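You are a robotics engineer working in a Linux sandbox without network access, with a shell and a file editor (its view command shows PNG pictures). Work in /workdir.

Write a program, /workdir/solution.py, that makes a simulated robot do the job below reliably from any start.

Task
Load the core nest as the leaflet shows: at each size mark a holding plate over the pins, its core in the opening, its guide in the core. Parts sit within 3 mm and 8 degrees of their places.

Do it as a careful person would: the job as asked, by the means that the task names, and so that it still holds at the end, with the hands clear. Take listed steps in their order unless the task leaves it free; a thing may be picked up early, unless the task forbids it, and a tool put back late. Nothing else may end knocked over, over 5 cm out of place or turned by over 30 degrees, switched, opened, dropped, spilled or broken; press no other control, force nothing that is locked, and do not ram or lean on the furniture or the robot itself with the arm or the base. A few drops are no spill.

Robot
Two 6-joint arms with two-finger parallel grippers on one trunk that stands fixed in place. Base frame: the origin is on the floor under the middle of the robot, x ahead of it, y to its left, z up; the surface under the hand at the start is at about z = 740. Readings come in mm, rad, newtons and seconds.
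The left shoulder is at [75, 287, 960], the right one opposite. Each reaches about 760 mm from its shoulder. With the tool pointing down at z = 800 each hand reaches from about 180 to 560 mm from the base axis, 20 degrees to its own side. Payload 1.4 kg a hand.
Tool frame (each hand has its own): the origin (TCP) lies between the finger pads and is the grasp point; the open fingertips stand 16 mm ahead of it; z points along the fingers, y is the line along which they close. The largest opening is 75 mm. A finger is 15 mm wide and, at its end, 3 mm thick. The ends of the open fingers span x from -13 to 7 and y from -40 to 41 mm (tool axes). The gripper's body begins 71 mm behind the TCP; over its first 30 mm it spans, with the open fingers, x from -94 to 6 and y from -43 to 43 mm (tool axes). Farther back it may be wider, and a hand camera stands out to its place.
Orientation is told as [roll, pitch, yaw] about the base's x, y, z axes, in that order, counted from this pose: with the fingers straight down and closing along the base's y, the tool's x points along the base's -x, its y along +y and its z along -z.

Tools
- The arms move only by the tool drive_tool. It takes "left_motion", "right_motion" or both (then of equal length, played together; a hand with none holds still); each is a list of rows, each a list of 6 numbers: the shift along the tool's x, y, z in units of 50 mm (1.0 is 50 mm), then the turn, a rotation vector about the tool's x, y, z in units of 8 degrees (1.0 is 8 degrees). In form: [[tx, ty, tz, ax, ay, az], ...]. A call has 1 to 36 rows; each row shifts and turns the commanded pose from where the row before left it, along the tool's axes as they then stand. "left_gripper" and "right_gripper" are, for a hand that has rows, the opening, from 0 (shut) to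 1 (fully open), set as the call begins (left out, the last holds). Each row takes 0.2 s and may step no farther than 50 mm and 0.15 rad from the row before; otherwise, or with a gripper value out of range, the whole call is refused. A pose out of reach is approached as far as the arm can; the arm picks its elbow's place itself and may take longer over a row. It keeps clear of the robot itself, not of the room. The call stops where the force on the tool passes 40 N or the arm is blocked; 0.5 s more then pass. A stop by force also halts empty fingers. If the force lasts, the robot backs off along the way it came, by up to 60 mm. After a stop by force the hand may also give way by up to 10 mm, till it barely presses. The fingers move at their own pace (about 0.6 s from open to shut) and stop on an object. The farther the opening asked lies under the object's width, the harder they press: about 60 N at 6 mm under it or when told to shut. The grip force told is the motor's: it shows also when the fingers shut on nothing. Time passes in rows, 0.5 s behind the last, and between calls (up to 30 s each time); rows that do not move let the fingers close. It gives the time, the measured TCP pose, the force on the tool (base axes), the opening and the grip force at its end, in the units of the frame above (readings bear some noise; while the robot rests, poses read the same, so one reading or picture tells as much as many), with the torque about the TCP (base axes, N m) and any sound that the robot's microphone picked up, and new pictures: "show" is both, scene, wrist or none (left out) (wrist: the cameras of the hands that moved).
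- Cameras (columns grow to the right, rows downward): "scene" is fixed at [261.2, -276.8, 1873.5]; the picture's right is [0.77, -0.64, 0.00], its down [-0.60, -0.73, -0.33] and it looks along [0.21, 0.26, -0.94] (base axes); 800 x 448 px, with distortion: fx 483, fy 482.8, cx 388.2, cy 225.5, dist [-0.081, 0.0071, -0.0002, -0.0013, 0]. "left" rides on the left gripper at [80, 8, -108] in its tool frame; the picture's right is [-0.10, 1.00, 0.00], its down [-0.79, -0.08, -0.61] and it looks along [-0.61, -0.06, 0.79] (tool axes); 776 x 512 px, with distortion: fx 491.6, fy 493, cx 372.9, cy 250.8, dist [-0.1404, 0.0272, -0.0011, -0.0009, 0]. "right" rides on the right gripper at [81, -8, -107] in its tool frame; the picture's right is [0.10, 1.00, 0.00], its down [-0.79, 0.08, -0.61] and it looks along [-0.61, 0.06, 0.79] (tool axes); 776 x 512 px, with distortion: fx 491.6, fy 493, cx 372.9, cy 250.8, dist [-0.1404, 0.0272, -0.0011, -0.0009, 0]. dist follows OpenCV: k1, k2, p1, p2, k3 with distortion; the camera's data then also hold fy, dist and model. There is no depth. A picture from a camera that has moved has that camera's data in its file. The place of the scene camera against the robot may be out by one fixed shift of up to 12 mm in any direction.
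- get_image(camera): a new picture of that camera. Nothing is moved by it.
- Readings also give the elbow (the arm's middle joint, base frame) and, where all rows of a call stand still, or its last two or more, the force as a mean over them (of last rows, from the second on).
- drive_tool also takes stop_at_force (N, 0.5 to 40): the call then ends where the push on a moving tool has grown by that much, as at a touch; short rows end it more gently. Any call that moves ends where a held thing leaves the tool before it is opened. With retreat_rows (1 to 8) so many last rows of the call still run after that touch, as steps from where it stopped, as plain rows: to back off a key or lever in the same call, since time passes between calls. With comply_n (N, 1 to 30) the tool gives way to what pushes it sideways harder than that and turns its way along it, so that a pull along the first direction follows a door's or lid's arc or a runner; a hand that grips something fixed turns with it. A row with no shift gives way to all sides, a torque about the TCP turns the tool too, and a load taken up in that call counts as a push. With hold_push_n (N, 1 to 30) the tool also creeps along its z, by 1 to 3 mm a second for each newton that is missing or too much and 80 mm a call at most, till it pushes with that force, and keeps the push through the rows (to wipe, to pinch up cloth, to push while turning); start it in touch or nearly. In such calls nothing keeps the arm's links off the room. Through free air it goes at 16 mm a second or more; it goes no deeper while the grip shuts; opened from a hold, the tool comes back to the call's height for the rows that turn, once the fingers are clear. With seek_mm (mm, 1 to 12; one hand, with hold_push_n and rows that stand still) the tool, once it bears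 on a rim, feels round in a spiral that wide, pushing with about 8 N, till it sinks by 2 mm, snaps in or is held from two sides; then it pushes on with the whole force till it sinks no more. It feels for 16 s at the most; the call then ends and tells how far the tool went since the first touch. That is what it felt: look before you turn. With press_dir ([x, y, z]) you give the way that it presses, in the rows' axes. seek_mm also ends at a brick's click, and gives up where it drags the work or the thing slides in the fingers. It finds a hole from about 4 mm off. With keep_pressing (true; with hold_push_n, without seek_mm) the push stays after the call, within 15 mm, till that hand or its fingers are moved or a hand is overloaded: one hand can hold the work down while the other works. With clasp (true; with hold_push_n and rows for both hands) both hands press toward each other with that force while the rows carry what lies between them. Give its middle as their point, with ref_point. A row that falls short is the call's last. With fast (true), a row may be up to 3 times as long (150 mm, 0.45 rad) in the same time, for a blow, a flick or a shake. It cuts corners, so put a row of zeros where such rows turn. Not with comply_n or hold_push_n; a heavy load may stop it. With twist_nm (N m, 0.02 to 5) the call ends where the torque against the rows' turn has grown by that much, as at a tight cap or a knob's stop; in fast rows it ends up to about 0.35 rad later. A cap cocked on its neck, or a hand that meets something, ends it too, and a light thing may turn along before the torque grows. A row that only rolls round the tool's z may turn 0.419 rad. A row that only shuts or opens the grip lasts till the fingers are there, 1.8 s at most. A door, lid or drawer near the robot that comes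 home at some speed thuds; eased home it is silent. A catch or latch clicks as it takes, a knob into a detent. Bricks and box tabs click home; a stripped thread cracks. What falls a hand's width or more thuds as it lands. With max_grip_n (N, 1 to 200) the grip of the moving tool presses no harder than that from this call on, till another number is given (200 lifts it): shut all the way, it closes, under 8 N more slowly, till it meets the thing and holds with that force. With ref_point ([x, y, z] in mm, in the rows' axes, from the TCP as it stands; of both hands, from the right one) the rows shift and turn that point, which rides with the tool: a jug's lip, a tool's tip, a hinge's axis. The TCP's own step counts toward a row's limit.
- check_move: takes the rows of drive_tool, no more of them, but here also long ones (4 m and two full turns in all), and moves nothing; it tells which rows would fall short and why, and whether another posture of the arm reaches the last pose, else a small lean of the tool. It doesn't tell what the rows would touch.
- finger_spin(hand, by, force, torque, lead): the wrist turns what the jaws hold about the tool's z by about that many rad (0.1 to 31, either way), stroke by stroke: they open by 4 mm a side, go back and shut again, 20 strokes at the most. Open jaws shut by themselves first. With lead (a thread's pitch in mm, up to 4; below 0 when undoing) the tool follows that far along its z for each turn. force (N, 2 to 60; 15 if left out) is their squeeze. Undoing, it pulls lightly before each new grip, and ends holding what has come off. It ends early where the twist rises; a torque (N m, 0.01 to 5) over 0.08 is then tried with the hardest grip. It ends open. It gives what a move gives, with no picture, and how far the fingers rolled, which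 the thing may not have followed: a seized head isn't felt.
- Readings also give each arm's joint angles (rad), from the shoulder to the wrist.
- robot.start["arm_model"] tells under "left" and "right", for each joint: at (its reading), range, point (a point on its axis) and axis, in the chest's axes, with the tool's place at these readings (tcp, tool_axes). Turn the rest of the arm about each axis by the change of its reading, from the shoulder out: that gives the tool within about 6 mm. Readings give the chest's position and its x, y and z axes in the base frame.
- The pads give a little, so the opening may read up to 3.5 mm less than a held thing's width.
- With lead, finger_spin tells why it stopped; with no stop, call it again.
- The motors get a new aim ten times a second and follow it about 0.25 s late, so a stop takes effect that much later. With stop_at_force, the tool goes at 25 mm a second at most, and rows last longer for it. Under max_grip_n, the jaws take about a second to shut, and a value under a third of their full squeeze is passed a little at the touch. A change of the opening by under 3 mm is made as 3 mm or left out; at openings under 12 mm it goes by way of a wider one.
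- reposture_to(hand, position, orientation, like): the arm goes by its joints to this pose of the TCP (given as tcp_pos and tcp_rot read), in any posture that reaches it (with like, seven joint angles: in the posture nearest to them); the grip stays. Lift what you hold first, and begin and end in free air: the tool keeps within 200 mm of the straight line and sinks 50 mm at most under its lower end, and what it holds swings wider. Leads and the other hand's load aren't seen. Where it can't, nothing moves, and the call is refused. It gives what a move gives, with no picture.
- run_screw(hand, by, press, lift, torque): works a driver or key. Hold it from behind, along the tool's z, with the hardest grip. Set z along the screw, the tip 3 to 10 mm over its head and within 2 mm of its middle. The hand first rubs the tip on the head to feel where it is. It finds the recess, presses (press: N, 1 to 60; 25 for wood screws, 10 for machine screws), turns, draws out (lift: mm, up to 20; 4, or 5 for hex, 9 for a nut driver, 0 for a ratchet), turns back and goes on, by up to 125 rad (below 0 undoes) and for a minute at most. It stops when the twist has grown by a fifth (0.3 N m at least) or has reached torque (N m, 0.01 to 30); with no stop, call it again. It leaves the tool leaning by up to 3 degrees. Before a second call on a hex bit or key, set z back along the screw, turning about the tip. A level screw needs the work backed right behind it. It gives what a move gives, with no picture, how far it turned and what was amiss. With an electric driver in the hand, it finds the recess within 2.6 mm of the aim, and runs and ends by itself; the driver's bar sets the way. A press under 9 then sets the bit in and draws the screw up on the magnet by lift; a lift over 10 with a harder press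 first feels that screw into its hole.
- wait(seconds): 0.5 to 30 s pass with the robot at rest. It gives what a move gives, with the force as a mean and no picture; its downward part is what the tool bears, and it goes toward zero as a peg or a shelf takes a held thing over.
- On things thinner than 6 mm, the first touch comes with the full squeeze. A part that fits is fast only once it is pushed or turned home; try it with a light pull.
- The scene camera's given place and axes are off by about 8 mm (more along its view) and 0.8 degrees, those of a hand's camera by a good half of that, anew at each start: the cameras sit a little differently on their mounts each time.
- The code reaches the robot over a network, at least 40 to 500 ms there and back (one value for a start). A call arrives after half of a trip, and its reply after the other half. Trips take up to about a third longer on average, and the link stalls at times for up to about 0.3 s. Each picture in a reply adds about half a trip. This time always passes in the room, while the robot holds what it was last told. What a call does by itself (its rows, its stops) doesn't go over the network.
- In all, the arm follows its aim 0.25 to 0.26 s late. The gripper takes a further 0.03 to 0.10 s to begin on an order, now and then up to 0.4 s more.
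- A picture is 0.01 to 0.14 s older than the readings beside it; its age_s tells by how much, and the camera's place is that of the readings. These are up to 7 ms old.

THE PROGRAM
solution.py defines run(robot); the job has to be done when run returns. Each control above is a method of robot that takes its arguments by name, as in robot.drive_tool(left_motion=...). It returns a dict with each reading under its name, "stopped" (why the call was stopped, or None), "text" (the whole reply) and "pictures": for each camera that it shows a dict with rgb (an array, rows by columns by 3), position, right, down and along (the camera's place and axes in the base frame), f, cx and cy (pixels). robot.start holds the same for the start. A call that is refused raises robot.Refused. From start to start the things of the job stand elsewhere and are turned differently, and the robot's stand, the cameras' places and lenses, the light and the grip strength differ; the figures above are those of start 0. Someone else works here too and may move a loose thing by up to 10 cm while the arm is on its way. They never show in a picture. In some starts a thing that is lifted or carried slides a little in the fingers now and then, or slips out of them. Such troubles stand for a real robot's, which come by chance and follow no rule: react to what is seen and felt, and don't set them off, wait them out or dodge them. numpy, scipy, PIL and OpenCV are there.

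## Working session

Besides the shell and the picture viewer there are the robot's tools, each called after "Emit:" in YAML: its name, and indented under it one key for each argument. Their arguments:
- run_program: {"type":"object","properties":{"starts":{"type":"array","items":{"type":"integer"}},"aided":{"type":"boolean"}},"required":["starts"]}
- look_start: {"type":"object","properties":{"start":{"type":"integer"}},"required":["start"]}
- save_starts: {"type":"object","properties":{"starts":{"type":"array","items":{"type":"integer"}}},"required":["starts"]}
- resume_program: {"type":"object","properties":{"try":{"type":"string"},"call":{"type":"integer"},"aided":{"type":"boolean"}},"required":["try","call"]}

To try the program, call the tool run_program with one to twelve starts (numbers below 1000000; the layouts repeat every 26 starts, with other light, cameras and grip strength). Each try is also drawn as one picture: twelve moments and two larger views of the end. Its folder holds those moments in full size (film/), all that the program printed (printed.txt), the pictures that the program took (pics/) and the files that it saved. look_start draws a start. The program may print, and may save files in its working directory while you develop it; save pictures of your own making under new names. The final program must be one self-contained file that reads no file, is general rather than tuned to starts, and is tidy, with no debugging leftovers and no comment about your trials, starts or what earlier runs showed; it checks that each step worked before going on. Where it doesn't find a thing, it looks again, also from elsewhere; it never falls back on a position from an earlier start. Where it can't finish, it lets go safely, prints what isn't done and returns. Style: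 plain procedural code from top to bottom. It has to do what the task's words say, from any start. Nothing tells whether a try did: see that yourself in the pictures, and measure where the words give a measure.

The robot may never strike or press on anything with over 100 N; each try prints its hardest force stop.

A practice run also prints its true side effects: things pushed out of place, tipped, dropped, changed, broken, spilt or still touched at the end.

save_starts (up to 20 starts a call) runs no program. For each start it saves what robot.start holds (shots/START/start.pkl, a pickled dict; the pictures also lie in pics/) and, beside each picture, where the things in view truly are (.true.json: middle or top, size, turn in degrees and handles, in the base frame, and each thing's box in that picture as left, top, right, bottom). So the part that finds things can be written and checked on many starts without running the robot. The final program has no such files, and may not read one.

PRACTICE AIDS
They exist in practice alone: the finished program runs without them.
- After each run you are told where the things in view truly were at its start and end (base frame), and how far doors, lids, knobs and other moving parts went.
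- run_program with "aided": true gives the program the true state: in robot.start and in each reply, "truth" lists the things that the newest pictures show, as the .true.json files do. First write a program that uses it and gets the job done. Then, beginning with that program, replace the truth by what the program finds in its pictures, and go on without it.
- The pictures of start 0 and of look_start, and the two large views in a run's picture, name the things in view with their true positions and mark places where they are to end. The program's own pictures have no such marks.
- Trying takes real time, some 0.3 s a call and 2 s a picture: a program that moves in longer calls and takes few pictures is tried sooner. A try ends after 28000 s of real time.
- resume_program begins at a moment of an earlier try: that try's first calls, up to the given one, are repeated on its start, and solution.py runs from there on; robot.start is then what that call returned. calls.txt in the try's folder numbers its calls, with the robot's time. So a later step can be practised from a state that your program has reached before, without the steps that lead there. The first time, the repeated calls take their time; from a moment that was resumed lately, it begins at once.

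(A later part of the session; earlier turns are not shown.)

```bash
cd /workdir; cat src/d_room.py src/e_plan.py
```

```text
# ---------------------------------------------------------------- getting about

TABLE = NEST_TOP - NEST_HEIGHT
TRAVEL_LEVEL = TABLE + 56  # above the guides and the plates on their stand


def lifted(T, height):
    return shift(z=height) @ T


def carried_points(arm, opening):
    """Points over the gripper and what it holds, in the tool frame."""
    points = [gripper_points(opening)]
    if arm.held:
        points.append(apply(arm.in_hand, part_points(arm.held)))
    return np.vstack(points)


def clearance(job, points, spared=()):
    """How far these points stay from the robot's trunk, the leaflet and the known things."""
    x, y, z = points.T
    gaps = [np.maximum(x - 165, z - 930).min()]
    if NEST in job.things:
        ahead, aside, up = (points - job.things[NEST][:3, 3]).T
        gaps.append(np.maximum(105 + 0.4 * up - ahead, np.abs(aside - 75) - 270).min())
    gaps += [distance_to(name, apply(inv(T), points)).min()
             for name, T in job.things.items() if name not in spared]
    return min(gaps)


def straight(arm, start, end):
    """The joint angles along a straight line between two poses."""
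    step = untwist(inv(start) @ end)
    count = int(np.linalg.norm(step[3:]) / 14) + 1
    return [joints_for(arm, start @ twist(step * share))
            for share in np.linspace(0, 1, count + 1)[1:]]


def travel(job, arm, goal, opening=None, look=False):
    """Brings the tool to a pose in free air, over whatever lies between."""
    start = tool_pose(arm, arm.goal)
    points = carried_points(arm, arm.opening if opening is None else max(opening, arm.opening))
    for level in TRAVEL_LEVEL + np.arange(0, 160, 15):
        first, last = (lifted(T, max(0, level - apply(T, points)[:, 2].min()))
                       for T in (start, goal))
        across = np.linspace(joints_for(arm, first), joints_for(arm, last), 15)
        swept = np.vstack([apply(tool_pose(arm, joints), points) for joints in across[1:-1]])
        if swept[:, 2].min() > TRAVEL_LEVEL - 3 and clearance(job, swept, [arm.held]) > 14:
            break
    path = straight(arm, start, first) + [across[-1]] + straight(arm, last, goal)
    return drive(arm, path, opening, look)


def park(job, arm):
    aside = 300 if arm.hand == "left" else -300
    base = corrections(arm.errors)[0]
    travel(job, arm, base @ pose(DOWN, (290, aside, 960)), look=not arm.sightings)


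def take_turn(job, arm):
    """Moves the other arm out of the way."""
    if job.working not in (None, arm):
        park(job, job.working)
    job.working = arm


def look(arm):
    """What the hand's camera sees now."""
    pictures = arm.reply.get("pictures") or {}
    if arm.hand not in pictures:
        pictures = arm.robot.get_image(camera=arm.hand)["pictures"]
    return make_view(pictures[arm.hand], tool_pose(arm), arm.mount, arm.opening)


def lookout(job, arm, place, distance, yaw, lean):
    """The pose from which the camera sees a place past the fingers, if the arm can get there."""
    axes = tool_axes(yaw, lean)
    T = pose(axes, place - axes @ (arm.mount[:3, 3] + distance * np.array([-0.44, 0, 0.9])))
    points = apply(T, gripper_points(0))
    clear = points[:, 2].min() > TRAVEL_LEVEL + 20 and clearance(job, points) > 25
    return T if clear and np.isfinite(strain(arm, T)) else None


def look_at(job, arm, place, distance, turn=0.0):
    """Takes a picture of a place from as steeply above as the arm can; None if it cannot."""
    toward = place - arm.points[0]
    for lean in np.array([0, 8, -8, 16, -16, 24, 32, 40]) * DEG:
        T = lookout(job, arm, place, distance, np.arctan2(toward[1], toward[0]) + turn, lean)
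        if T is not None:
            take_turn(job, arm)
            travel(job, arm, T, 0, look=True)
            return look(arm)
    return None


# ---------------------------------------------------------------- calibration

ERROR_SPREAD = np.r_[40, 40, 6, 8 * DEG, [2.5 * DEG] * 4, [3 * DEG] * 3, [6] * 3]
SIGHTING_SPREAD = np.r_[[0.25 * DEG] * 3, [0.8] * 3]


def find_fingers(arm, picture):
    """Where the camera truly sits, judged by the open fingers, and how well they fit."""
    view, edges = make_view(picture, pose(), arm.mount, FULL_OPENING), finger_edges(FULL_OPENING)
    pixels, normals = image_normals(view, edges[:, :3], edges[:, 3:6])
    darker = project(view, edges[:, :3] + 0.05 * edges[:, 6:9]) - pixels
    inward = 3 * normals * np.sign((darker * normals).sum(1, keepdims=True))
    shifts = grid(*[np.arange(-16, 16.1, 1.25)] * 3)
    pixels = project(view, edges[:, :3] + shifts[:, None])
    brightness = np.log(view.rgb.max(2) + 0.04)
    contrast = sample(brightness, pixels - inward) - sample(brightness, pixels + inward)
    T = shift(*shifts[np.clip(contrast, -0.3, 0.3).mean(1).argmax()])
    T, quality = fit_edges(view, edges, T, T, np.array([1e-4] * 3 + [3] * 3), (4, 3, 2))
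    return inv(T) @ arm.mount, quality


def calibrate_camera(job, arm):
    """Parks the arm and fixes its camera's place by the better of two pictures."""
    pictures = [arm.robot.start["pictures"][arm.hand]]
    command_afresh(arm)
    park(job, arm)
    pictures.append(look(arm).picture)
    arm.mount = max((find_fingers(arm, picture) for picture in pictures), key=lambda f: f[1])[0]


def find_nest(job, view, near, span):
    """Fits the nest within this span of a pose; None if it is not there."""
    turns = [near @ flat((0, 0, 0), yaw) for yaw in np.arange(-15, 16, 3) * DEG]
    T = best_match(view, NEST, turns, level_shifts(span, 5), {}, blur=4.0)
    fit = fit_thing(view, NEST, T, {}, LOOSE, reach=18)
    fit = fit_thing(view, NEST, fit.pose, {}, LOOSE, reach=5)
    return fit.pose if fit.quality > 0.55 and fit.count > 70 else None


def add_sighting(job, arm, view, seen):
    """Refits the arm's errors to all its sightings of the nest, this one included."""
    def misfit(errors):
        gaps = [untwist(inv(job.things[NEST]) @ tool_pose(arm, joints, errors) @ nest)
                for joints, nest in arm.sightings]
        return np.r_[(gaps / SIGHTING_SPREAD).ravel(), errors / ERROR_SPREAD]

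    arm.sightings.append((arm.joints, inv(view.tool) @ seen))
    arm.errors = least_squares(misfit, arm.errors, x_scale=ERROR_SPREAD, loss="soft_l1").x


def search_nest(job):
    """Looks over the middle of the table till the nest is found."""
    for x, y in ((510, 0), (510, 150), (510, -150), (420, 60), (600, -60), (510, 300), (510, -300)):
        for arm in sorted(job.arms, key=lambda arm: abs(arm.points[0, 1] - y)):
            place = np.array([x, y, NEST_TOP])
            view = look_at(job, arm, place, 330, np.arctan2(arm.points[0, 1] - y, 700))
            seen = view and find_nest(job, view, flat(place, -90 * DEG), 130)
            if seen is not None:
                job.things[NEST] = flat((*seen[:2, 3], NEST_TOP), yaw_of(seen))
                return True
    return False


def calibrate_arm(job, arm):
    """Views the nest from postures that differ widely, and so learns the arm's errors."""
    nest = job.things[NEST]
    toward = nest[:3, 3] - arm.points[0]
    facing = np.arctan2(toward[1], toward[0]) / 2
    poses = [lookout(job, arm, apply(nest, np.array([x, 0, 0])), distance, facing + turn, lean)
             for x, distance, turn, lean in grid((-50, 50), (320, 250, 190),
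                                                 (0, -35 * DEG, 35 * DEG), (0, 0.2, 0.4, 0.55))]
    poses = [T for T in poses if T is not None]
    postures = np.array([joints_for(arm, T) for T in poses]) * (1, 1, 1, 1, 1, 0.5)
    novelty = np.full(len(poses), np.inf)
    take_turn(job, arm)
    for _ in range(min(12, len(poses))):
        chosen = novelty.argmax()
        novelty = np.minimum(novelty, np.linalg.norm(postures - postures[chosen], axis=1))
        travel(job, arm, poses[chosen], 0, look=True)
        view = look(arm)
        seen = find_nest(job, view, nest, 25 if arm.sightings else 75)
        if seen is not None:
            add_sighting(job, arm, view, seen)
        if len(arm.sightings) == 6:
            break
    return len(arm.sightings) >= 3


# ---------------------------------------------------------------- finding the parts

QUALITY = {"nest": 0.5, "plate": 0.66, "core": 0.6, "guide": 0.52}  # the least that counts as seen
LEVELS = {"plate": (TABLE + STAND_HEIGHT, TABLE), "core": (TABLE,), "guide": (TABLE,)}

# Places to look at, from the nest: first where the parts are laid out, then all around.
LEFT_PLACES = ((0, 380), (0, 260), (0, 480), (100, 380), (-130, 330), (-130, 120))
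RIGHT_PLACES = ((-130, -300), (40, -320), (-110, -470), (60, -470), (-170, -90), (190, -360),
                (-220, -400), (-60, -220), (0, -580))


def is_seen(name, fit):
    return fit.quality >= QUALITY[name[0]] and fit.count >= (25 if name == NEST else 45)


def spot_parts(job, view, names):
    """Looks for these parts all over a picture. Notes and gives those that it finds."""
    found = []
    for name in names:
        kind = name[0]
        others = {other: T for other, T in job.things.items() if other not in names or other in found}
        places = [place for z in LEVELS[kind] for place in likely_spots(view, name, z, 4)]
        for place in places:
            if any(np.linalg.norm(T[:2, 3] - place[:2]) < 20 for T in others.values()):
                continue
            fit = fit_upright(view, name, place, others)
            if is_seen(name, fit) and all(
                    fit_upright(view, (kind, size), place, others).quality < fit.quality - 0.08
                    for size in range(3) if size != name[1]):
                job.things[name] = fit.pose
                found.append(name)
                break
    return found


def survey(job, names):
    """Looks from place to place till these parts are all found. Gives those that are not."""
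    missing = list(names)
    places = RIGHT_PLACES + LEFT_PLACES
    if all(kind == "plate" for kind, _ in names):
        places = LEFT_PLACES + RIGHT_PLACES
    for x, y in places:
        place = job.things[NEST][:3, 3] + (x, y, -NEST_HEIGHT)
        view = look_at(job, job.arms[int(place[1] < 0)], place, 330)
        if view:
            found = spot_parts(job, view, missing)
            missing = [name for name in missing if name not in found]
        if not missing:
            break
    return missing


# ---------------------------------------------------------------- planning a transfer

TIP_LEVEL = {"plate": 1.5, "core": 15.5, "guide": 26.5}  # the fingertips over a part's underside
LEANS = np.arange(0, 56, 4) * DEG
EASY_LEAN = 21 * DEG  # beyond it the camera sees a seat too flatly


def upright(T):
    return flat(T[:3, 3], yaw_of(T))


def grip_width(name):
    kind, size = name
    wall = PLATE_RADIUS - CORE_HALF[size] - PLAY
    return {"plate": wall, "core": 2 * CORE_HALF[size], "guide": 2 * STEM_RADIUS}[kind]


def base_of(name):
    """The thing that a part is seated on."""
    kind, size = name
    return NEST if kind == "plate" else (KINDS[KINDS.index(kind) - 1], size)


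def seat_of(job, name):
    kind, size = name
    along = (size - 1) * PITCH if kind == "plate" else 0
    return job.things[base_of(name)] @ shift(along, 0, SEAT_Z[kind])


def ways_round(name, T):
    count = TURNS[name[0]]
    return [T @ flat((0, 0, 0), 2 * np.pi * turn / count) for turn in range(count)]


def grasps(name, lean):
    """The tool's poses, in a part's frame, for taking it: a plate by a wall, others centrally."""
    height = TIP_LEVEL[name[0]] + 7 * np.cos(lean) + 6.5 * abs(np.sin(lean))
    ways = [(0, 0)]
    if name[0] == "plate":
        middle = PLATE_RADIUS - grip_width(name) / 2
        ways = grid((90 * DEG, 0), (middle, -middle))
    return [flat((0, 0, height), yaw) @ pose(tool_axes(0, lean), (0, aside, 0)) @ shift(z=-9)
            for yaw, aside in ways]


def easiest(job, arm, name, places, grasp):
    """Of these places and the ways round, the one that an arm holds a part at with least strain."""
    options = [(strain(arm, T @ grasp), T) for place in places for T in ways_round(name, place)]
    points = apply(grasp, gripper_points(grip_width(name) + 12))
    if points[:, 2].min() > 0.5:
        for cost, T in sorted(options, key=lambda option: option[0]):
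            cost += strain(arm, lifted(T @ grasp, 35))
            if np.isfinite(cost) and clearance(job, apply(T, points), [name]) > 1.0:
                return cost, T
    return np.inf, None


def plan_transfer(job, name, source, places, most_lean=LEANS[-1]):
    """The most upright grasp that takes a part from its source to one of these places."""
    for lean in LEANS[LEANS <= most_lean]:
        plans = []
        for arm in job.arms:
            for grasp in grasps(name, lean):
                cost, start = easiest(job, arm, name, [source], grasp)
                if np.isfinite(cost):
                    more, end = easiest(job, arm, name, places, grasp)
                    plans.append(SimpleNamespace(arm=arm, grasp=grasp, start=start, end=end,
                                                 lean=lean, cost=cost + more))
        best = min(plans, key=lambda plan: plan.cost, default=None)
        if best and np.isfinite(best.cost):
            return best
    return None


def free_spots(job, name):
    """Places on the table before the nest where a part can be set down for a new grasp."""
    spots = [upright(job.things[NEST]) @ flat((x, y, -NEST_HEIGHT), yaw * 2 * np.pi / TURNS[name[0]])
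             for x, y, yaw in grid(range(-200, 201, 50), (-140, -175), (0, 1 / 3, 2 / 3))
             if yaw == 0 or name[0] != "guide"]
    return [spot for spot in spots if clearance(job, apply(spot, part_points(name)), [name]) > 18]


def choose_transfer(job, name):
    """A plan that takes a part to its seat, or else to a spot from where that is easy."""
    source, seat = upright(job.things[name]), upright(seat_of(job, name))
    best = plan_transfer(job, name, seat, [seat])
    if best is None:
        return None
    most_lean = max(EASY_LEAN, best.lean + 5 * DEG)
    plan = plan_transfer(job, name, source, [seat], most_lean)
    if plan:
        plan.seating = True
        return plan
    spots = [spot for spot in free_spots(job, name)
             if plan_transfer(job, name, spot, [seat], best.lean + 5 * DEG)]
    plan = plan_transfer(job, name, source, spots)
    if plan:
        plan.seating = False
    return plan
```

```bash
cd /workdir; cat src/f_skills.py dev/x4.py dev/debug.py dev/lib.py dev/show.py dev/calls.py
```

```text
# ---------------------------------------------------------------- taking and placing

IN_HAND = np.array([3 * DEG, 3 * DEG, 4 * DEG, 3, 3, 3])  # how far a held part may have shifted


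def move_by(arm, change, opening=None, look=False, pace=0.5):
    """Moves the tool in a straight line by a change of pose, given in the room's axes."""
    start = tool_pose(arm, arm.goal)
    return drive(arm, straight(arm, start, change @ start), opening, look, pace)


def move_to(arm, goal, **options):
    return move_by(arm, goal @ inv(tool_pose(arm)), **options)


def set_fingers(arm, opening):
    drive(arm, [arm.goal] * 3, opening)


def refit(job, view, name, T, span=3.0):
    """Looks for a standing thing within this span of a pose. Gives its pose, or None."""
    others = {other: where for other, where in job.things.items() if other != name}
    start = best_match(view, name, [upright(T)], level_shifts(span, span / 5), others)
    fit = fit_thing(view, name, start, others)
    return fit.pose if is_seen(name, fit) else None


def see(job, view, name, span=3.0):
    """Looks for a part near its known place, and notes where it is."""
    T = refit(job, view, name, job.things[name], span)
    if T is not None:
        job.things[name] = T
    return T is not None


def see_held(job, arm, view, reach=8):
    """Measures how the held part sits in the fingers."""
    name = arm.held
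    fit = fit_thing(view, name, view.tool @ arm.in_hand, {}, IN_HAND, reach=reach)
    if is_seen(name, fit):
        arm.in_hand = inv(view.tool) @ fit.pose
    job.things[name] = view.tool @ arm.in_hand
    return is_seen(name, fit)


def is_holding(arm):
    return -4 < arm.opening - grip_width(arm.held) < 2


def pick(job, name, plan):
    arm, grasp = plan.arm, plan.grasp
    opening = grip_width(name) + 14
    take_turn(job, arm)
    job.things[name] = plan.start
    depth = HEIGHT[name[0]] - TIP_LEVEL[name[0]]
    travel(job, arm, lifted(plan.start @ grasp, depth + 35), opening, look=True)
    if not see(job, look(arm), name, 12):
        return False
    for _ in range(3):
        move_to(arm, lifted(upright(job.things[name]) @ grasp, depth + 5), look=True)
        if not see(job, look(arm), name):
            return False
        goal = upright(job.things[name]) @ grasp
        if np.linalg.norm(goal[:2, 3] - tool_pose(arm)[:2, 3]) < 3:
            break
    move_to(arm, goal, pace=0.3)
    if np.linalg.norm(goal[:3, 3] - tool_pose(arm)[:3, 3]) > 1.5:
        move_to(arm, goal)
    set_fingers(arm, 0)
    arm.held, arm.in_hand = name, inv(grasp)
    if is_holding(arm):
        move_by(arm, shift(z=28), look=True)
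        if is_holding(arm) and see_held(job, arm, look(arm), 16):
            return True
    return False


def release(job, arm):
    job.things[arm.held] = tool_pose(arm) @ arm.in_hand
    name, arm.held = arm.held, None
    set_fingers(arm, grip_width(name) + 9)
    move_by(arm, shift(z=45), look=True)
    return look(arm)


def set_down(job, arm, place):
    travel(job, arm, lifted(place @ inv(arm.in_hand), 20))
    move_to(arm, lifted(place @ inv(arm.in_hand), -8), pace=0.25)
    name = arm.held
    return see(job, release(job, arm), name, 8)

def prepare(robot):
    job = SimpleNamespace(arms=[make_arm(robot, hand) for hand in HANDS], things={}, working=None)
    for arm in job.arms: calibrate_camera(job, arm)
    assert search_nest(job); say('nest', fmt(job.things[NEST]))
    for arm in job.arms:
        calibrate_arm(job, arm); e = arm.errors; say('errors', e[:3], e[3:11] / DEG, e[11:])
    say('missing', survey(job, [(k, s) for k in KINDS[1:] for s in range(3)]))
    say('missing', survey(job, [('plate', s) for s in range(3)]))
    return job
def offset(job, arm, base, span=3):
    name = arm.held; view = look(arm); a = see_held(job, arm, view); qa = LOG[-1][-2:]; b = refit(job, view, base_of(name), base, span); qb = LOG[-1][-2:]
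    if b is not None: base = b
    seat = base @ inv(job.things[base_of(name)]) @ seat_of(job, name)
    seat = min(ways_round(name, seat), key=lambda T: abs(wrap(yaw_of(T) - yaw_of(job.things[name]))))
    if name[0] == 'guide': seat = seat @ flat((0, 0, 0), wrap(yaw_of(job.things[name]) - yaw_of(seat)))
    d = untwist(inv(seat) @ job.things[name]); R = seat[:3, :3]; e = untwist(inv(job.things[base_of(name)]) @ base)
    say('  off', R @ d[3:], R @ d[:3] / DEG, 'q %.2f %d' % qa, 'q %.2f %d' % qb, 'w', arm.opening, 'base', base[:3, 3] - job.things[base_of(name)][:3, 3], e[:3] / DEG)
    return base, seat
def insert(job, arm, end):
    name = arm.held; kind = name[0]; rim = RIM_Z[kind] - SEAT_Z[kind]
    travel(job, arm, lifted(end @ inv(arm.in_hand), rim + 25), look=True)
    base, seat = offset(job, arm, job.things[base_of(name)], 10)
    for k in range(2):
        move_to(arm, lifted(seat @ inv(arm.in_hand), rim + 3), look=True, pace=.3)
        base, seat = offset(job, arm, base)
    z0 = tool_pose(arm)[2, 3]
    move_to(arm, lifted(seat @ inv(arm.in_hand), -5), look=True, pace=.15)
    base, seat = offset(job, arm, base)
    if (inv(seat) @ job.things[name])[2, 3] > 3:
        down = (-tool_pose(arm)[2, :3]).tolist()
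        drive(arm, [arm.goal] * 3, look=True, hold_push_n=10, seek_mm=4, press_dir=down)
        say('seek sank %.1f' % (z0 - tool_pose(arm)[2, 3]), [l for l in arm.reply['text'].split('\n') if not l.startswith(('left', 'right', 'chest', 'time'))])
        base, seat = offset(job, arm, base)
        arm.goal, arm.heading = arm.joints, np.zeros(6)
    view = release(job, arm)
    base = refit(job, view, base_of(name), base)
    ok = see(job, view, name, 5)
    say('released', ok, LOG[-1][-2:], None if base is None else untwist(inv(base @ inv(job.things[base_of(name)]) @ seat_of(job, name)) @ job.things[name])[3:])
    job.things[name] = seat_of(job, name)
    command_afresh(arm)
def main(robot):
    job = prepare(robot)
    for kind in KINDS:
        for size in range(3):
            name = (kind, size)
            for step in range(4):
                plan = choose_transfer(job, name)
                if plan is None: say('no plan', name); return
                say('PLAN', name, plan.arm.hand, round(plan.lean / DEG), plan.seating)
                if not pick(job, name, plan):
                    say('pick failed', plan.arm.opening, LOG[-1][-2:])
                    if plan.arm.held: return
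                    say(survey(job, [name])); continue
                d = untwist(plan.grasp @ plan.arm.in_hand); say('picked', plan.arm.opening, d[3:], d[:3] / DEG, 'q %.2f %d' % LOG[-1][-2:])
                if plan.seating: insert(job, plan.arm, plan.end); break
                say('set down', set_down(job, plan.arm, plan.end), fmt(job.things[name]))
run = guarded(main)


# ================================================================ development only
import pickle, time, traceback
np.set_printoptions(precision=1, suppress=True, linewidth=200)
LOG = []; STATE = SimpleNamespace(call=0, t=0.0, view=0, quiet=0)
def say(*a): print('[%d %.0fs]' % (STATE.call, STATE.t), *a, flush=True)
def fmt(T): return '%s yaw %.1f tilt %.1f' % (T[:3, 3], yaw_of(T) / DEG, tilt_of(T) / DEG)
class Spy:
    def __init__(self, robot): self.robot = robot; self.start = robot.start; self.Refused = robot.Refused
    def __getattr__(self, name):
        def call(**kw):
            r = getattr(self.robot, name)(**kw)
            STATE.call += 1; STATE.t = r.get('time', STATE.t)
            for p in (r.get('pictures') or {}).values(): p['call'] = STATE.call
            LOG.append(('call', STATE.call, name, kw, {k: v for k, v in r.items() if k != 'pictures'}))
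            if r.get('stopped'): say('STOPPED', name, r['stopped'])
            return r
        return call
_make_view = make_view
def make_view(picture, tool, mount, opening):
    v = _make_view(picture, tool, mount, opening); STATE.view += 1; v.id = STATE.view
    LOG.append(('view', v.id, picture.get('call', 0), 'left' if mount[1, 3] > 0 else 'right', {k: x for k, x in picture.items() if k != 'rgb'}, tool, mount, opening))
    return v
_fit_thing = fit_thing
def fit_thing(view, name, T, things, *a, **k):
    f = _fit_thing(view, name, T, things, *a, **k)
    LOG.append(('fit', view.id, name, T, dict(things), a, k, f.pose, f.quality, f.count))
    return f
_find_fingers = find_fingers
def find_fingers(arm, picture):
    m, q = _find_fingers(arm, picture); say('fingers', arm.hand, m[:3, 3], '%.2f' % q); return m, q
_add_sighting = add_sighting
def add_sighting(job, arm, view, seen):
    before = untwist(inv(job.things[NEST]) @ seen); _add_sighting(job, arm, view, seen)
    say('sighting', arm.hand, 'q %.2f n %d' % LOG[-1][-2:], 'off', before[:3] / DEG, before[3:])
_spot_parts = spot_parts
def spot_parts(job, view, names):
    t = time.process_time(); found = _spot_parts(job, view, names)
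    for n in found:
        q = [l for l in LOG if l[0] == 'fit' and l[7] is job.things[n]]
        say('spotted', n, fmt(job.things[n]), 'q %.2f n %d' % q[-1][-2:] if q else '')
    say('spot took %.1f' % (time.process_time() - t)); return found
def guarded(main):
    def run(robot):
        try: main(Spy(robot))
        except Exception: traceback.print_exc(file=__import__('sys').stdout)
        pickle.dump(LOG, open('log.pkl', 'wb'))
    return run
import pickle,glob,sys,time,json,os
exec(''.join(open(f).read() for f in sorted(glob.glob('/workdir/src/*.py'))))
np.set_printoptions(precision=1, suppress=True, linewidth=200)
def load(run):
    run=run if run.startswith('runs') else 'runs/'+run
    L=pickle.load(open(run+'/log.pkl','rb')); return run,L
def get_view(run,L,vid=None,call=None):
    for l in L:
        if l[0]=='view' and (l[1]==vid or l[2]==call): rec=l
    _,i,c,hand,pic,tool,mount,op=rec
    pic=dict(pic); shots=[l[1] for l in L if l[0]=='call' and (l[2]=='get_image' or l[3].get('show'))]
    files=[f for f in sorted(glob.glob(run+'/pics/*.png'),key=lambda f:int(os.path.basename(f).split('_')[0])) if '/000_' not in f]
    pic['rgb']=cv2.imread(files[shots.index(c)] if c else f'{run}/pics/000_{hand}.png')[...,::-1].copy()
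    v=make_view(pic,tool,mount,op); v.id=i; v.call=c; v.hand=hand; return v
def draw(view,fits,scale=2,box=None,gain=None):
    im=view.picture['rgb'][...,::-1].astype(np.float32); im=np.clip(im*(gain or 170/np.percentile(im,85)),0,255).astype(np.uint8)
    im=cv2.resize(im,None,fx=scale,fy=scale,interpolation=cv2.INTER_CUBIC)
    for name,T,things,foot in fits:
        e=visible_edges(view,name,T,things,foot)
        if not len(e): continue
        px,n,off,found=measure_edges(view,T,e,3)
        for p,o,f in zip(px,off,found):
            col=(0,255,0) if f and abs(o)<.7 else (0,200,255) if f else (0,0,255)
            cv2.circle(im,tuple(np.round((p+.5)*scale*16-8).astype(int)),int(16*1.2),col,-1,cv2.LINE_AA,4)
    if box: im=im[box[1]*scale:box[3]*scale,box[0]*scale:box[2]*scale]
    im=im.copy(); cv2.putText(im,'call %d'%view.call,(5,15),0,0.5,(0,255,255),1)
    return im
def last_fits(L,vid,minq=0):
    F={}
    for l in L:
        if l[0]=='fit' and l[1]==vid and l[8]>=minq: F[l[2]]=(l[2],l[7],l[4],l[6].get('with_foot',l[5][1] if len(l[5])>1 else True))
    return list(F.values())
def tile(ims,cols,out):
    h=max(i.shape[0] for i in ims); w=max(i.shape[1] for i in ims)
    ims=[cv2.copyMakeBorder(i,0,h-i.shape[0],0,w-i.shape[1],0) for i in ims]
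    while len(ims)%cols: ims.append(np.zeros_like(ims[0]))
    cv2.imwrite(out,np.vstack([np.hstack(ims[k:k+cols]) for k in range(0,len(ims),cols)]))
# show.py run scale cols [box=l,t,r,b] calls...
exec(open('/workdir/dev/lib.py').read())
run,L=load(sys.argv[1]); sc=int(sys.argv[2]); cols=int(sys.argv[3]); A=sys.argv[4:]; box=None; raw=False
if A[0].startswith('box='): box=[int(x) for x in A.pop(0)[4:].split(',')]
if A[0]=='raw': raw=A.pop(0)
ims=[]
for c in A:
    v=get_view(run,L,call=int(c)); ims.append(draw(v,[] if raw else last_fits(L,v.id,.3),sc,box))
tile(ims,cols,'tmp/a.png')
exec(open('/workdir/dev/lib.py').read())
run,L=load(sys.argv[1]); a,b=int(sys.argv[2]),int(sys.argv[3])
for l in L:
    if l[0]=='call' and a<=l[1]<=b:
        kw,r=l[3],l[4]; h='left' if any(k.startswith('left') for k in kw) or kw.get('hand',kw.get('camera'))=='left' else 'right'
        if h+'_tcp_pos' not in r: print(l[1],l[2]); continue
        rows=np.array(kw.get(h+'_motion',[[0]*6]))
        print(l[1],l[2][:5],h[0],'%.1f'%r['time'],len(rows),rows.sum(0)*[50,50,50,8,8,8],'g',None if h+'_gripper' not in kw else round(kw[h+'_gripper']*75,1),'->',np.array(r[h+'_tcp_pos']),np.degrees(r[h+'_tcp_rot']),'q',[round(x,2) for x in np.array(r[h+'_joint angles'])[JOINTS].tolist()],'w',r[h+'_width'],'F',r[h+'_wrist_force'],[x for x in r['text'].split('\n') if not x.startswith(('left','right','chest','time'))])
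```

```bash
cd /workdir; cat runs/011_start7/printed.txt; cat runs/011_start4/printed.txt; ls runs runs/011_start4 runs/011_start4/film; cat tmp/lay.py tmp/t4.py
```

```text
[2 3s] fingers left [  78.6    8.8 -111.4] 0.76
[2 3s] fingers left [  78.6    8.9 -111.6] 0.69
[4 6s] fingers right [  92.5   -7.3 -122.9] 0.22
[4 6s] fingers right [ 77.7 -12.3 -98.2] 0.49
[5 12s] nest [492.7 -88.3 782. ] yaw -91.4 tilt 0.0
[6 14s] sighting left q 0.97 n 262 off [-2.4 -2.9  0.1] [-0.2 -0.3 -1.9]
[7 18s] sighting left q 0.96 n 208 off [ 2.1 -0.9  0.7] [1.5 7.5 7.5]
[8 21s] sighting left q 1.00 n 256 off [ 0.2 -0.1  0.2] [0.2 2.1 3.1]
[9 24s] sighting left q 0.91 n 157 off [ 0.1 -0.4  0.1] [-0.2 -0.8  0.7]
[10 29s] sighting left q 0.98 n 276 off [-0.2  0.2 -0. ] [-1.3 -0.7  1.8]
[11 33s] sighting left q 0.95 n 273 off [0.  0.1 0.3] [-2.3  2.1 -0.6]
[11 33s] errors [-9.1 -2.6  0.9] [-2.1 -0.2  1.1  0.   3.5 -0.2 -0.6 -1. ] [-0.7 -1.  -3.1]
[13 41s] sighting right q 0.97 n 266 off [-0.3 -1.1  3.1] [-13.4  11.8  -3.4]
[14 45s] sighting right q 0.93 n 248 off [ 0.4 -0.2 -0.3] [-0.4  0.6  0. ]
[15 48s] sighting right q 1.00 n 254 off [ 0.2 -0.2 -0. ] [-1.3  1.4  1. ]
[16 51s] sighting right q 0.96 n 150 off [ 0.2  0.3 -0.1] [ 0.9 -0.   1.4]
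[17 56s] sighting right q 0.94 n 287 off [ 0.  -0.1  0.2] [ 0.7 -0.5  1.4]
[18 62s] sighting right q 0.94 n 214 off [-0.   0.1 -0.1] [ 0.1 -0.2 -0.6]
[18 62s] errors [-10.2  -2.4   1.4] [-1.5 -0.1  0.3 -0.7 -0.2 -0.3 -0.   1.6] [-0.1  1.3 -2.3]
[19 66s] spotted ('core', 0) [ 557.1 -520.5  738.4] yaw 53.2 tilt 0.3 q 0.93 n 105
[19 66s] spotted ('guide', 0) [ 383.  -499.9  737.8] yaw 1.2 tilt 0.8 q 0.70 n 90
[19 66s] spotted ('guide', 1) [ 359.7 -223.3  737.1] yaw -1.3 tilt 0.6 q 0.73 n 88
[19 66s] spotted ('guide', 2) [ 279.2 -344.3  741.3] yaw 8.8 tilt 0.3 q 0.92 n 49
[19 66s] spot took 1.3
[20 70s] spotted ('core', 1) [ 462.5 -385.7  741.7] yaw 47.2 tilt 0.3 q 0.99 n 125
[20 70s] spot took 0.4
[21 74s] spotted ('core', 2) [ 609.9 -381.   739.4] yaw 46.1 tilt 0.4 q 0.99 n 145
[21 74s] spot took 0.2
[21 74s] missing []
[23 80s] spotted ('plate', 0) [458.5 225.4 766.9] yaw 100.5 tilt 0.7 q 0.94 n 166
[23 80s] spotted ('plate', 1) [487.4 362.6 768.7] yaw 64.5 tilt 0.7 q 0.97 n 168
[23 80s] spot took 1.3
[24 83s] spotted ('plate', 2) [575.7 264.7 768.6] yaw 118.9 tilt 0.5 q 0.96 n 170
[24 83s] spot took 0.5
[24 83s] missing []
[24 83s] PLAN ('plate', 0) left 0 True
[29 95s] picked 30.0 [-1.6  0.   0.4] [0.3 0.1 0.4] q 0.87 116
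[30 98s]   off [-13.5  -7.9  27.6] [ 0.4  3.1 -0.1] q 0.85 117 q 0.75 48 w 30.0 base [-0.7  1.   0.4] [ 0.7 -0.5 -0.2]
[31 100s]   off [ 0.5  1.6 14.3] [-0.6 -0.1 -0.2] q 0.89 116 q 0.75 44 w 30.0 base [-1.1  1.9  2.4] [-0.  -0.4 -0.2]
[32 102s]   off [ 0.3  2.3 14.4] [0.  0.4 0.1] q 0.90 116 q 0.73 44 w 30.0 base [-2.2  1.3  2.2] [ 0.  -0.4 -0.2]
[33 104s]   off [0.5 0.6 0.7] [-0.2 -0.4 -0. ] q 0.84 116 q 0.75 40 w 30.0 base [-1.6  0.3  2. ] [ 0.1 -0.3 -0.2]
[35 108s] released True (np.float64(0.888), 125) [-0.1  0.5  0.9]
[36 109s] PLAN ('plate', 1) left 0 False
[43 127s] picked 25.9 [-0.9  0.1 -0.3] [ 0.5 -0.8 -0.2] q 0.79 118
[47 139s] set down True [323.1 118.4 741. ] yaw -31.2 tilt 0.2
[47 139s] PLAN ('plate', 1) right 0 True
[54 158s] picked 25.9 [0.4 0.  0.5] [-0.3 -0.3 -0. ] q 0.82 123
[55 164s]   off [-37.1   0.5  14.8] [-0.2  8.2  0.6] q 0.76 123 q 0.89 35 w 25.9 base [ 1.  -2.   2.3] [ 0.  -0.4 -0.3]
[56 167s]   off [-37.1   0.5  14.1] [-0.1  7.1  0.4] q 0.80 124 q 0.97 35 w 25.9 base [ 2.5 -2.7  2.6] [ 0.2 -0.4 -0.4]
[57 169s]   off [-37.1   0.6  14.1] [-0.2  7.5  0.3] q 0.80 123 q 1.00 34 w 25.9 base [ 4.1 -2.9  2.3] [ 0.4 -0.4 -0.4]
[58 174s]   off [-37.2   0.4  10.2] [-1.5  3.8  0.3] q 0.79 122 q 0.90 31 w 25.9 base [ 5.7 -3.4  2. ] [ 0.8 -0.1 -0.2]
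[59 175s] STOPPED drive_tool stopped in row 3 (right hand): it sank and bears again, or is held from two sides; the commanded pose is now the measured one
[59 175s] seek sank 11.3 ['the right tool went since the first touch: [-5.7, 0.3, -5.2]', 'stopped in row 3 (right hand): it sank and bears again, or is held from two sides; the commanded pose is now the measured one']
[59 175s]   off [-43.9  -0.4   5.7] [-0.8  5.  -0.7] q 0.82 122 q 1.00 37 w 25.9 base [-0.3 -1.8  1.5] [ 0.2 -0.  -0.2]
[61 179s] released True (np.float64(0.8863636363636364), 132) [ -1.1 -39.2   1. ]
[62 180s] PLAN ('plate', 2) left 4 False
[71 202s] picked 21.9 [-1.5  0.   0.7] [0.6 0.1 0.2] q 0.93 121
[75 213s] set down True [323.  116.  741.7] yaw -31.6 tilt 0.1
[75 213s] PLAN ('plate', 2) right 0 True
[82 232s] picked 21.9 [-1.1  0.1 -0.3] [-0.1 -0.2 -0.2] q 0.83 130
[83 237s]   off [-9.2 -0.4 23.4] [ 0.1  2.2 -0. ] q 0.85 130 q 0.77 71 w 21.9 base [-1.4 -1.   1.3] [-0.2 -0.1  0. ]
[84 239s]   off [-2.3  1.7 17.8] [ 0.7  0.6 -0.1] q 0.87 130 q 0.78 64 w 21.9 base [-1.1 -1.6  0.6] [-0.2 -0.2 -0.1]
[85 240s]   off [-1.5 -1.  16.3] [-0.1  0.2  0. ] q 0.87 130 q 0.82 61 w 21.9 base [-2.   0.9  0.6] [-0.2 -0.3  0.2]
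[86 242s]   off [ 0.3 -0.5  1. ] [ 0.1 -0.1  0.1] q 0.82 130 q 0.91 47 w 21.9 base [-2.   1.1  0.2] [-0.1 -0.4  0.2]
[88 246s] released True (np.float64(0.8943089430894309), 123) [0.3 0.5 1.1]
[89 247s] PLAN ('core', 0) right 24 False
[96 264s] pick failed 41.6 (np.float64(0.1452991452991453), 117)
[2 4s] fingers left [  76.5   11.5 -102.3] 0.47
[2 4s] fingers left [  76.5   11.4 -102.4] 0.60
[4 8s] fingers right [  82.    -3.9 -107.7] 0.73
[4 8s] fingers right [  82.1   -3.8 -108.2] 0.48
[5 13s] nest [509.6  -4.4 782. ] yaw -86.2 tilt 0.0
[7 22s] sighting left q 0.96 n 265 off [-0.2  0.1 -0.6] [16.3 -2.5 -2.8]
[8 25s] sighting left q 0.92 n 225 off [-1.6 -0.4 -0.1] [ 0.6  0.  -2.4]
[9 28s] sighting left q 0.99 n 245 off [-0.1 -0.8  0.2] [ 0.3 -2.4  3.1]
[10 32s] sighting left q 0.95 n 138 off [ 0.1 -0.5  0.1] [-0.5 -1.4  1.4]
[11 35s] sighting left q 0.98 n 164 off [ 0.2 -0.1 -0.2] [ 0.7 -1.7  1.5]
[12 38s] sighting left q 0.97 n 175 off [-0.1  0.2  0.3] [-2.9  0.1  0.6]
[12 38s] errors [  6.6 -16.4   0.7] [ 4.7  0.5 -0.1 -0.5 -1.2 -0.2 -0.1  4.1] [ 0.3  2.8 -2.7]
[14 47s] sighting right q 1.00 n 253 off [ 3.   0.9 -0.3] [-1.4  0.5  9.3]
[15 51s] sighting right q 0.93 n 257 off [ 2.  -2.1 -0.5] [ 9.8 -1.7 -1.8]
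[16 53s] sighting right q 0.87 n 183 off [-0.3  0.3  0.2] [-0.5 -2.6 -1.4]
[17 58s] sighting right q 0.97 n 278 off [-0.4 -0.2 -0.1] [-0.3 -2.8  2.7]
[18 62s] sighting right q 0.96 n 284 off [-0.  -0.1 -0.3] [ 2.5  0.2 -0.1]
[19 65s] sighting right q 0.91 n 198 off [-0.1  0.3 -0.1] [ 1.9 -0.2 -0.3]
[19 65s] errors [20.2 -9.   2.1] [ 2.7 -0.   0.9  2.4 -0.8  0.1 -0.1  2.8] [ 0.1  0.4 -1.1]
[20 69s] spotted ('core', 0) [ 488.8 -500.1  741.7] yaw 31.1 tilt 0.6 q 1.00 n 144
[20 69s] spotted ('guide', 0) [ 495.7 -427.8  735.7] yaw 6.9 tilt 0.7 q 0.67 n 92
[20 69s] spotted ('guide', 1) [ 411.5 -261.8  738.4] yaw 0.2 tilt 1.0 q 0.81 n 88
[20 69s] spot took 1.2
[21 74s] spotted ('core', 1) [ 594.9 -270.8  740.2] yaw 67.6 tilt 0.5 q 1.00 n 134
[21 74s] spotted ('core', 2) [ 633.6 -393.2  740.8] yaw 33.4 tilt 0.5 q 1.00 n 136
[21 74s] spotted ('guide', 2) [ 496.5 -328.7  738.8] yaw -8.1 tilt 0.7 q 0.83 n 81
[21 74s] spot took 0.7
[21 74s] missing []
[23 80s] spotted ('plate', 0) [445.6 304.1 767. ] yaw 105.7 tilt 0.4 q 0.96 n 130
[23 80s] spotted ('plate', 1) [440.6 456.6 768.1] yaw 79.5 tilt 0.6 q 0.96 n 140
[23 80s] spotted ('plate', 2) [563.4 383.8 767.5] yaw 136.7 tilt 0.3 q 0.94 n 93
[23 80s] spot took 1.4
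[23 80s] missing []
[23 80s] PLAN ('plate', 0) left 0 True
[28 94s] picked 29.9 [0.  0.  0.8] [ 0.  -0.1 -0.1] q 0.82 120
[29 96s]   off [-11.4  -8.   23.1] [ 1.4  2.9 -0.4] q 0.83 120 q 0.69 52 w 29.9 base [-0.5  1.6 -1.3] [-0.2  0.4  0.4]
[30 99s]   off [ 0.   7.3 16.1] [-0.6  0.9  0.7] q 0.85 119 q 0.76 45 w 29.9 base [-1.   1.8  1.3] [ 0.  -0.1 -0.1]
[31 100s]   off [-0.1  4.7 15.7] [-0.2 -0.1  0.4] q 0.89 119 q 0.72 47 w 29.9 base [-2.6 -1.3  1.3] [-0.1 -0.  -0.4]
[32 103s]   off [ 0.2 -0.3  0.8] [ 0.1 -0.3  0.4] q 0.84 119 q 0.85 41 w 29.9 base [-3.1 -1.1  0.9] [-0.2 -0.1 -0.5]
[34 106s] released True (np.float64(0.9310344827586207), 116) [0.2 0.4 1. ]
[35 107s] PLAN ('plate', 1) left 20 True
[41 120s] picked 26.1 [-0.1 -0.2  0.2] [-0.2  0.8  0. ] q 0.92 135
[42 125s]   off [-12.4   6.5  18.7] [ 1.4  3.8 -0.3] q 0.76 136 q 0.94 77 w 26.1 base [-1.1 -0.3  0.6] [ 0.  -0.  -0.1]
[43 127s]   off [-2.3  3.6 16.5] [0.5 0.5 0.2] q 0.76 136 q 0.87 62 w 26.1 base [-1.3 -1.5  1.3] [ 0.  -0.  -0.1]
[44 129s]   off [ 0.2  1.6 17. ] [ 0.1 -0.1  0.2] q 0.73 136 q 0.91 56 w 26.1 base [-1.7 -2.   0.3] [-0.1 -0.1 -0.1]
[45 131s]   off [-0.9  0.3  1.4] [-0.1  0.3  0.1] q 0.69 136 q 0.88 59 w 26.1 base [-2.1 -2.  -0. ] [ 0.1  0.  -0.1]
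[47 135s] released True (np.float64(0.8252427184466019), 103) [ 0.3 -1.   1.4]
[48 136s] PLAN ('plate', 2) left 12 False
[55 150s] picked 22.0 [-0.4  0.   0.9] [ 0.1  0.4 -0.6] q 0.79 131
[59 161s] set down True [358.1 138.9 741.5] yaw -26.2 tilt 0.1
[59 161s] PLAN ('plate', 2) right 0 True
[67 182s] picked 22.0 [-1.3  0.2 -0.1] [ 0.2 -1.   0.1] q 0.85 123
[68 186s]   off [-5.6 -1.8 26.6] [ 8.5  2.4 -1. ] q 0.88 120 q 0.80 64 w 22.0 base [-2.1  2.   0.7] [-0.4 -0.1  0.1]
[69 189s]   off [-0.3  4.5 16. ] [0.3 0.6 0.3] q 0.88 120 q 0.86 42 w 22.0 base [-2.9  2.3  1.1] [-0.5 -0.1  0.2]
[70 190s]   off [-0.5  3.  16.1] [ 0.4 -0.1  0.3] q 0.89 120 q 0.83 42 w 22.0 base [-1.2 -0.3  1.4] [-0.4 -0.1 -0.1]
[71 193s]   off [ 0.4  1.1 -1. ] [ 0.2 -1.3 -0. ] q 0.85 120 q 0.81 47 w 22.0 base [-2.  -1.5  2.7] [-1.5 -0.  -0.1]
[73 197s] released True (np.float64(0.8642857142857143), 140) [-1.4  1.1 -2.6]
[74 198s] PLAN ('core', 0) right 0 False
[81 212s] picked 41.8 [-2.6 -0.  -0.4] [-0.5  1.  -0.6] q 0.85 118
[85 223s] set down True [ 341.6 -118.2  742.7] yaw 34.1 tilt 0.2
[85 223s] PLAN ('core', 0) left 0 True
[92 242s] picked 41.8 [1.8 0.  1.3] [ 0.  -0.8  0.2] q 0.82 113
[94 257s]   off [-3.6  4.2 21.4] [ 0.7  0.9 -0. ] q 0.82 113 q 0.79 87 w 41.8 base [-1.1 -0.4  1.1] [-0.5 -0.1  0.2]
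[95 258s]   off [-0.3  1.2 14.1] [0.  0.5 0.2] q 0.76 113 q 0.78 93 w 41.8 base [-2.1 -2.5  0.2] [-0.5 -0.1 -0.1]
[96 260s]   off [-1.7 -2.3 13.8] [-1.7  0.2  0.2] q 0.61 114 q 0.76 88 w 41.8 base [-1.5 -2.6  0.9] [-0.4 -0.1 -0.2]
[97 263s]   off [0.4 0.3 0.7] [ 1.2 -0.4  0.3] q 0.73 113 q 0.74 107 w 41.8 base [-2.  -2.5 -0.2] [-0.4  0.2 -0.5]
[99 266s] released True (np.float64(1.0), 115) [-0.1  0.5  0.1]
[100 267s] PLAN ('core', 1) right 16 True
[108 286s] picked 49.9 [-0.5 -0.   0.1] [-0.5 -0.3  0.1] q 0.83 119
[109 292s]   off [-9.2 -3.6 13.3] [-1.7  2.6 -0.1] q 0.85 119 q 0.60 88 w 49.9 base [0. 0. 0.] [0. 0. 0.]
[110 294s]   off [ 0.4  0.  15.9] [-0.1 -0.   0.2] q 0.71 119 q 0.74 92 w 49.9 base [ 0.2 -3.7  3.4] [ 0.3  0.1 -0.3]
[111 295s]   off [ 0.4  0.  13.1] [ 0.1 -0.1 -0.2] q 0.71 118 q 0.77 96 w 49.9 base [-0.1 -3.7  3.4] [ 0.2  0.  -0.1]
[112 298s]   off [-0.4 -0.4 -0.9] [ 0.   0.  -0.1] q 0.71 119 q 0.63 112 w 49.9 base [-0.1 -3.7  3.4] [ 0.2  0.  -0.1]
[114 301s] released True (np.float64(1.0), 116) [0.5 0.3 0.3]
[115 302s] PLAN ('core', 2) right 24 False
[116 310s] pick failed 71.9 (np.float64(0.046153846153846156), 130)
[117 315s] spot took 0.2
[118 318s] spotted ('core', 2) [ 633.  -393.4  740.5] yaw 33.5 tilt 0.6 q 1.00 n 136
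[118 318s] spot took 0.3
[118 318s] []
[118 318s] PLAN ('core', 2) right 24 False
[126 333s] pick failed 57.7 (np.float64(0.075), 120)
runs:
003_start2
004_start2
005_start2
006_start2
006_start3
006_start5
007_start2
007_start3
008_start2
009_start0
009_start12
010_start4
011_start4
011_start7

runs/011_start4:
calls.txt
film
film.png
log.pkl
pics
printed.txt
solution.py

runs/011_start4/film:
00_0s.png
01_22s.png
02_43s.png
03_74s.png
04_94s.png
05_113s.png
06_135s.png
07_159s.png
08_193s.png
09_251s.png
10_294s.png
11_333s.png
import json,glob,numpy as np
def truth(i):
    T={}
    for k in (i,i+26):
        for f in glob.glob(f'shots/{k}/pics/*.true.json'):
            for t in json.load(open(f))['things']: T.setdefault(t['name'],t)
    return T
if __name__=='__main__':
    names={}
    for i in range(26):
        T=truth(i)
        for n,t in T.items(): names.setdefault(n,(t['size'],t['foot_top_z']))
        parts=[t for n,t in T.items() if n.split()[0] in('small','medium','large') and n.split()[-1] in('plate','core','guide')]
        oth=[t for n,t in T.items() if t not in parts and 'leaf' not in n and 'nest' not in n]
        d=min([(round(float(np.hypot(*(np.array(p['centre'])-o['centre'])[:2]))),p['name'],o['name']) for p in parts for o in oth],default=None)
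        far=max([(round(float(np.hypot(p['centre'][0]-60,p['centre'][1]-300))),p['name'][:6]) for p in parts if 'plate' in p['name']],default=None)
        farg=max([(round(float(np.hypot(p['centre'][0]-60,p['centre'][1]+300))),p['name'][:6]) for p in parts if 'guide' in p['name']],default=None)
        nearg=min([round(float(np.hypot(p['centre'][0]-60,p['centre'][1]+300))) for p in parts if 'plate' not in p['name']],default=None)
        pp=min([round(float(np.hypot(*(np.array(p['centre'])-o['centre'])[:2]))) for p in parts for o in parts if p is not o and 'plate' not in p['name']])
        L=[(t['centre'][:2],t['yaw']) for n,t in T.items() if 'leaf' in n]
        print(i,len(parts),d,far,farg,nearg,pp,L)
    for n,v in names.items(): print(n,v)
exec(open('/workdir/dev/lib.py').read())
sys.path.insert(0,'tmp'); from lay import truth
SH={11:-100,15:-100,2:-50,6:-50,7:-50,19:-50,13:50,18:50,10:100,23:100,12:200}
def world(i):
    rb=SimpleNamespace(start=pickle.load(open(f'shots/{i}/start.pkl','rb')))
    job=SimpleNamespace(arms=[make_arm(rb,h) for h in HANDS],things={NEST:flat((503+50*(i in(18,19)),-28+SH.get(i,0),780),-90*DEG)})
    for n,t in truth(i).items():
        w=n.split()
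        if w[0] in SIZES: job.things[(w[-1],SIZES.index(w[0]))]=flat((*t['centre'][:2],t['foot_top_z'][0]),t['yaw']*DEG)
    return job
if __name__=='__main__':
  for i in (map(int,sys.argv[1:]) if sys.argv[1:] else range(26)):
    job=world(i); out=[]; t=time.time()
    for k in KINDS:
        for s in range(3):
            n=(k,s); txt=k[0]+str(s)+':'
            for step in range(3):
                p=choose_transfer(job,n)
                if p is None: txt+='NONE'; break
                txt+='%s%d'%(p.arm.hand[0],round(p.lean/DEG)); job.things[n]=p.end
                if p.seating: break
                txt+='>'
            job.things[n]=seat_of(job,n); out.append(txt)
    print(i,' '.join(out),'%.0fs'%(time.time()-t),flush=True)
```

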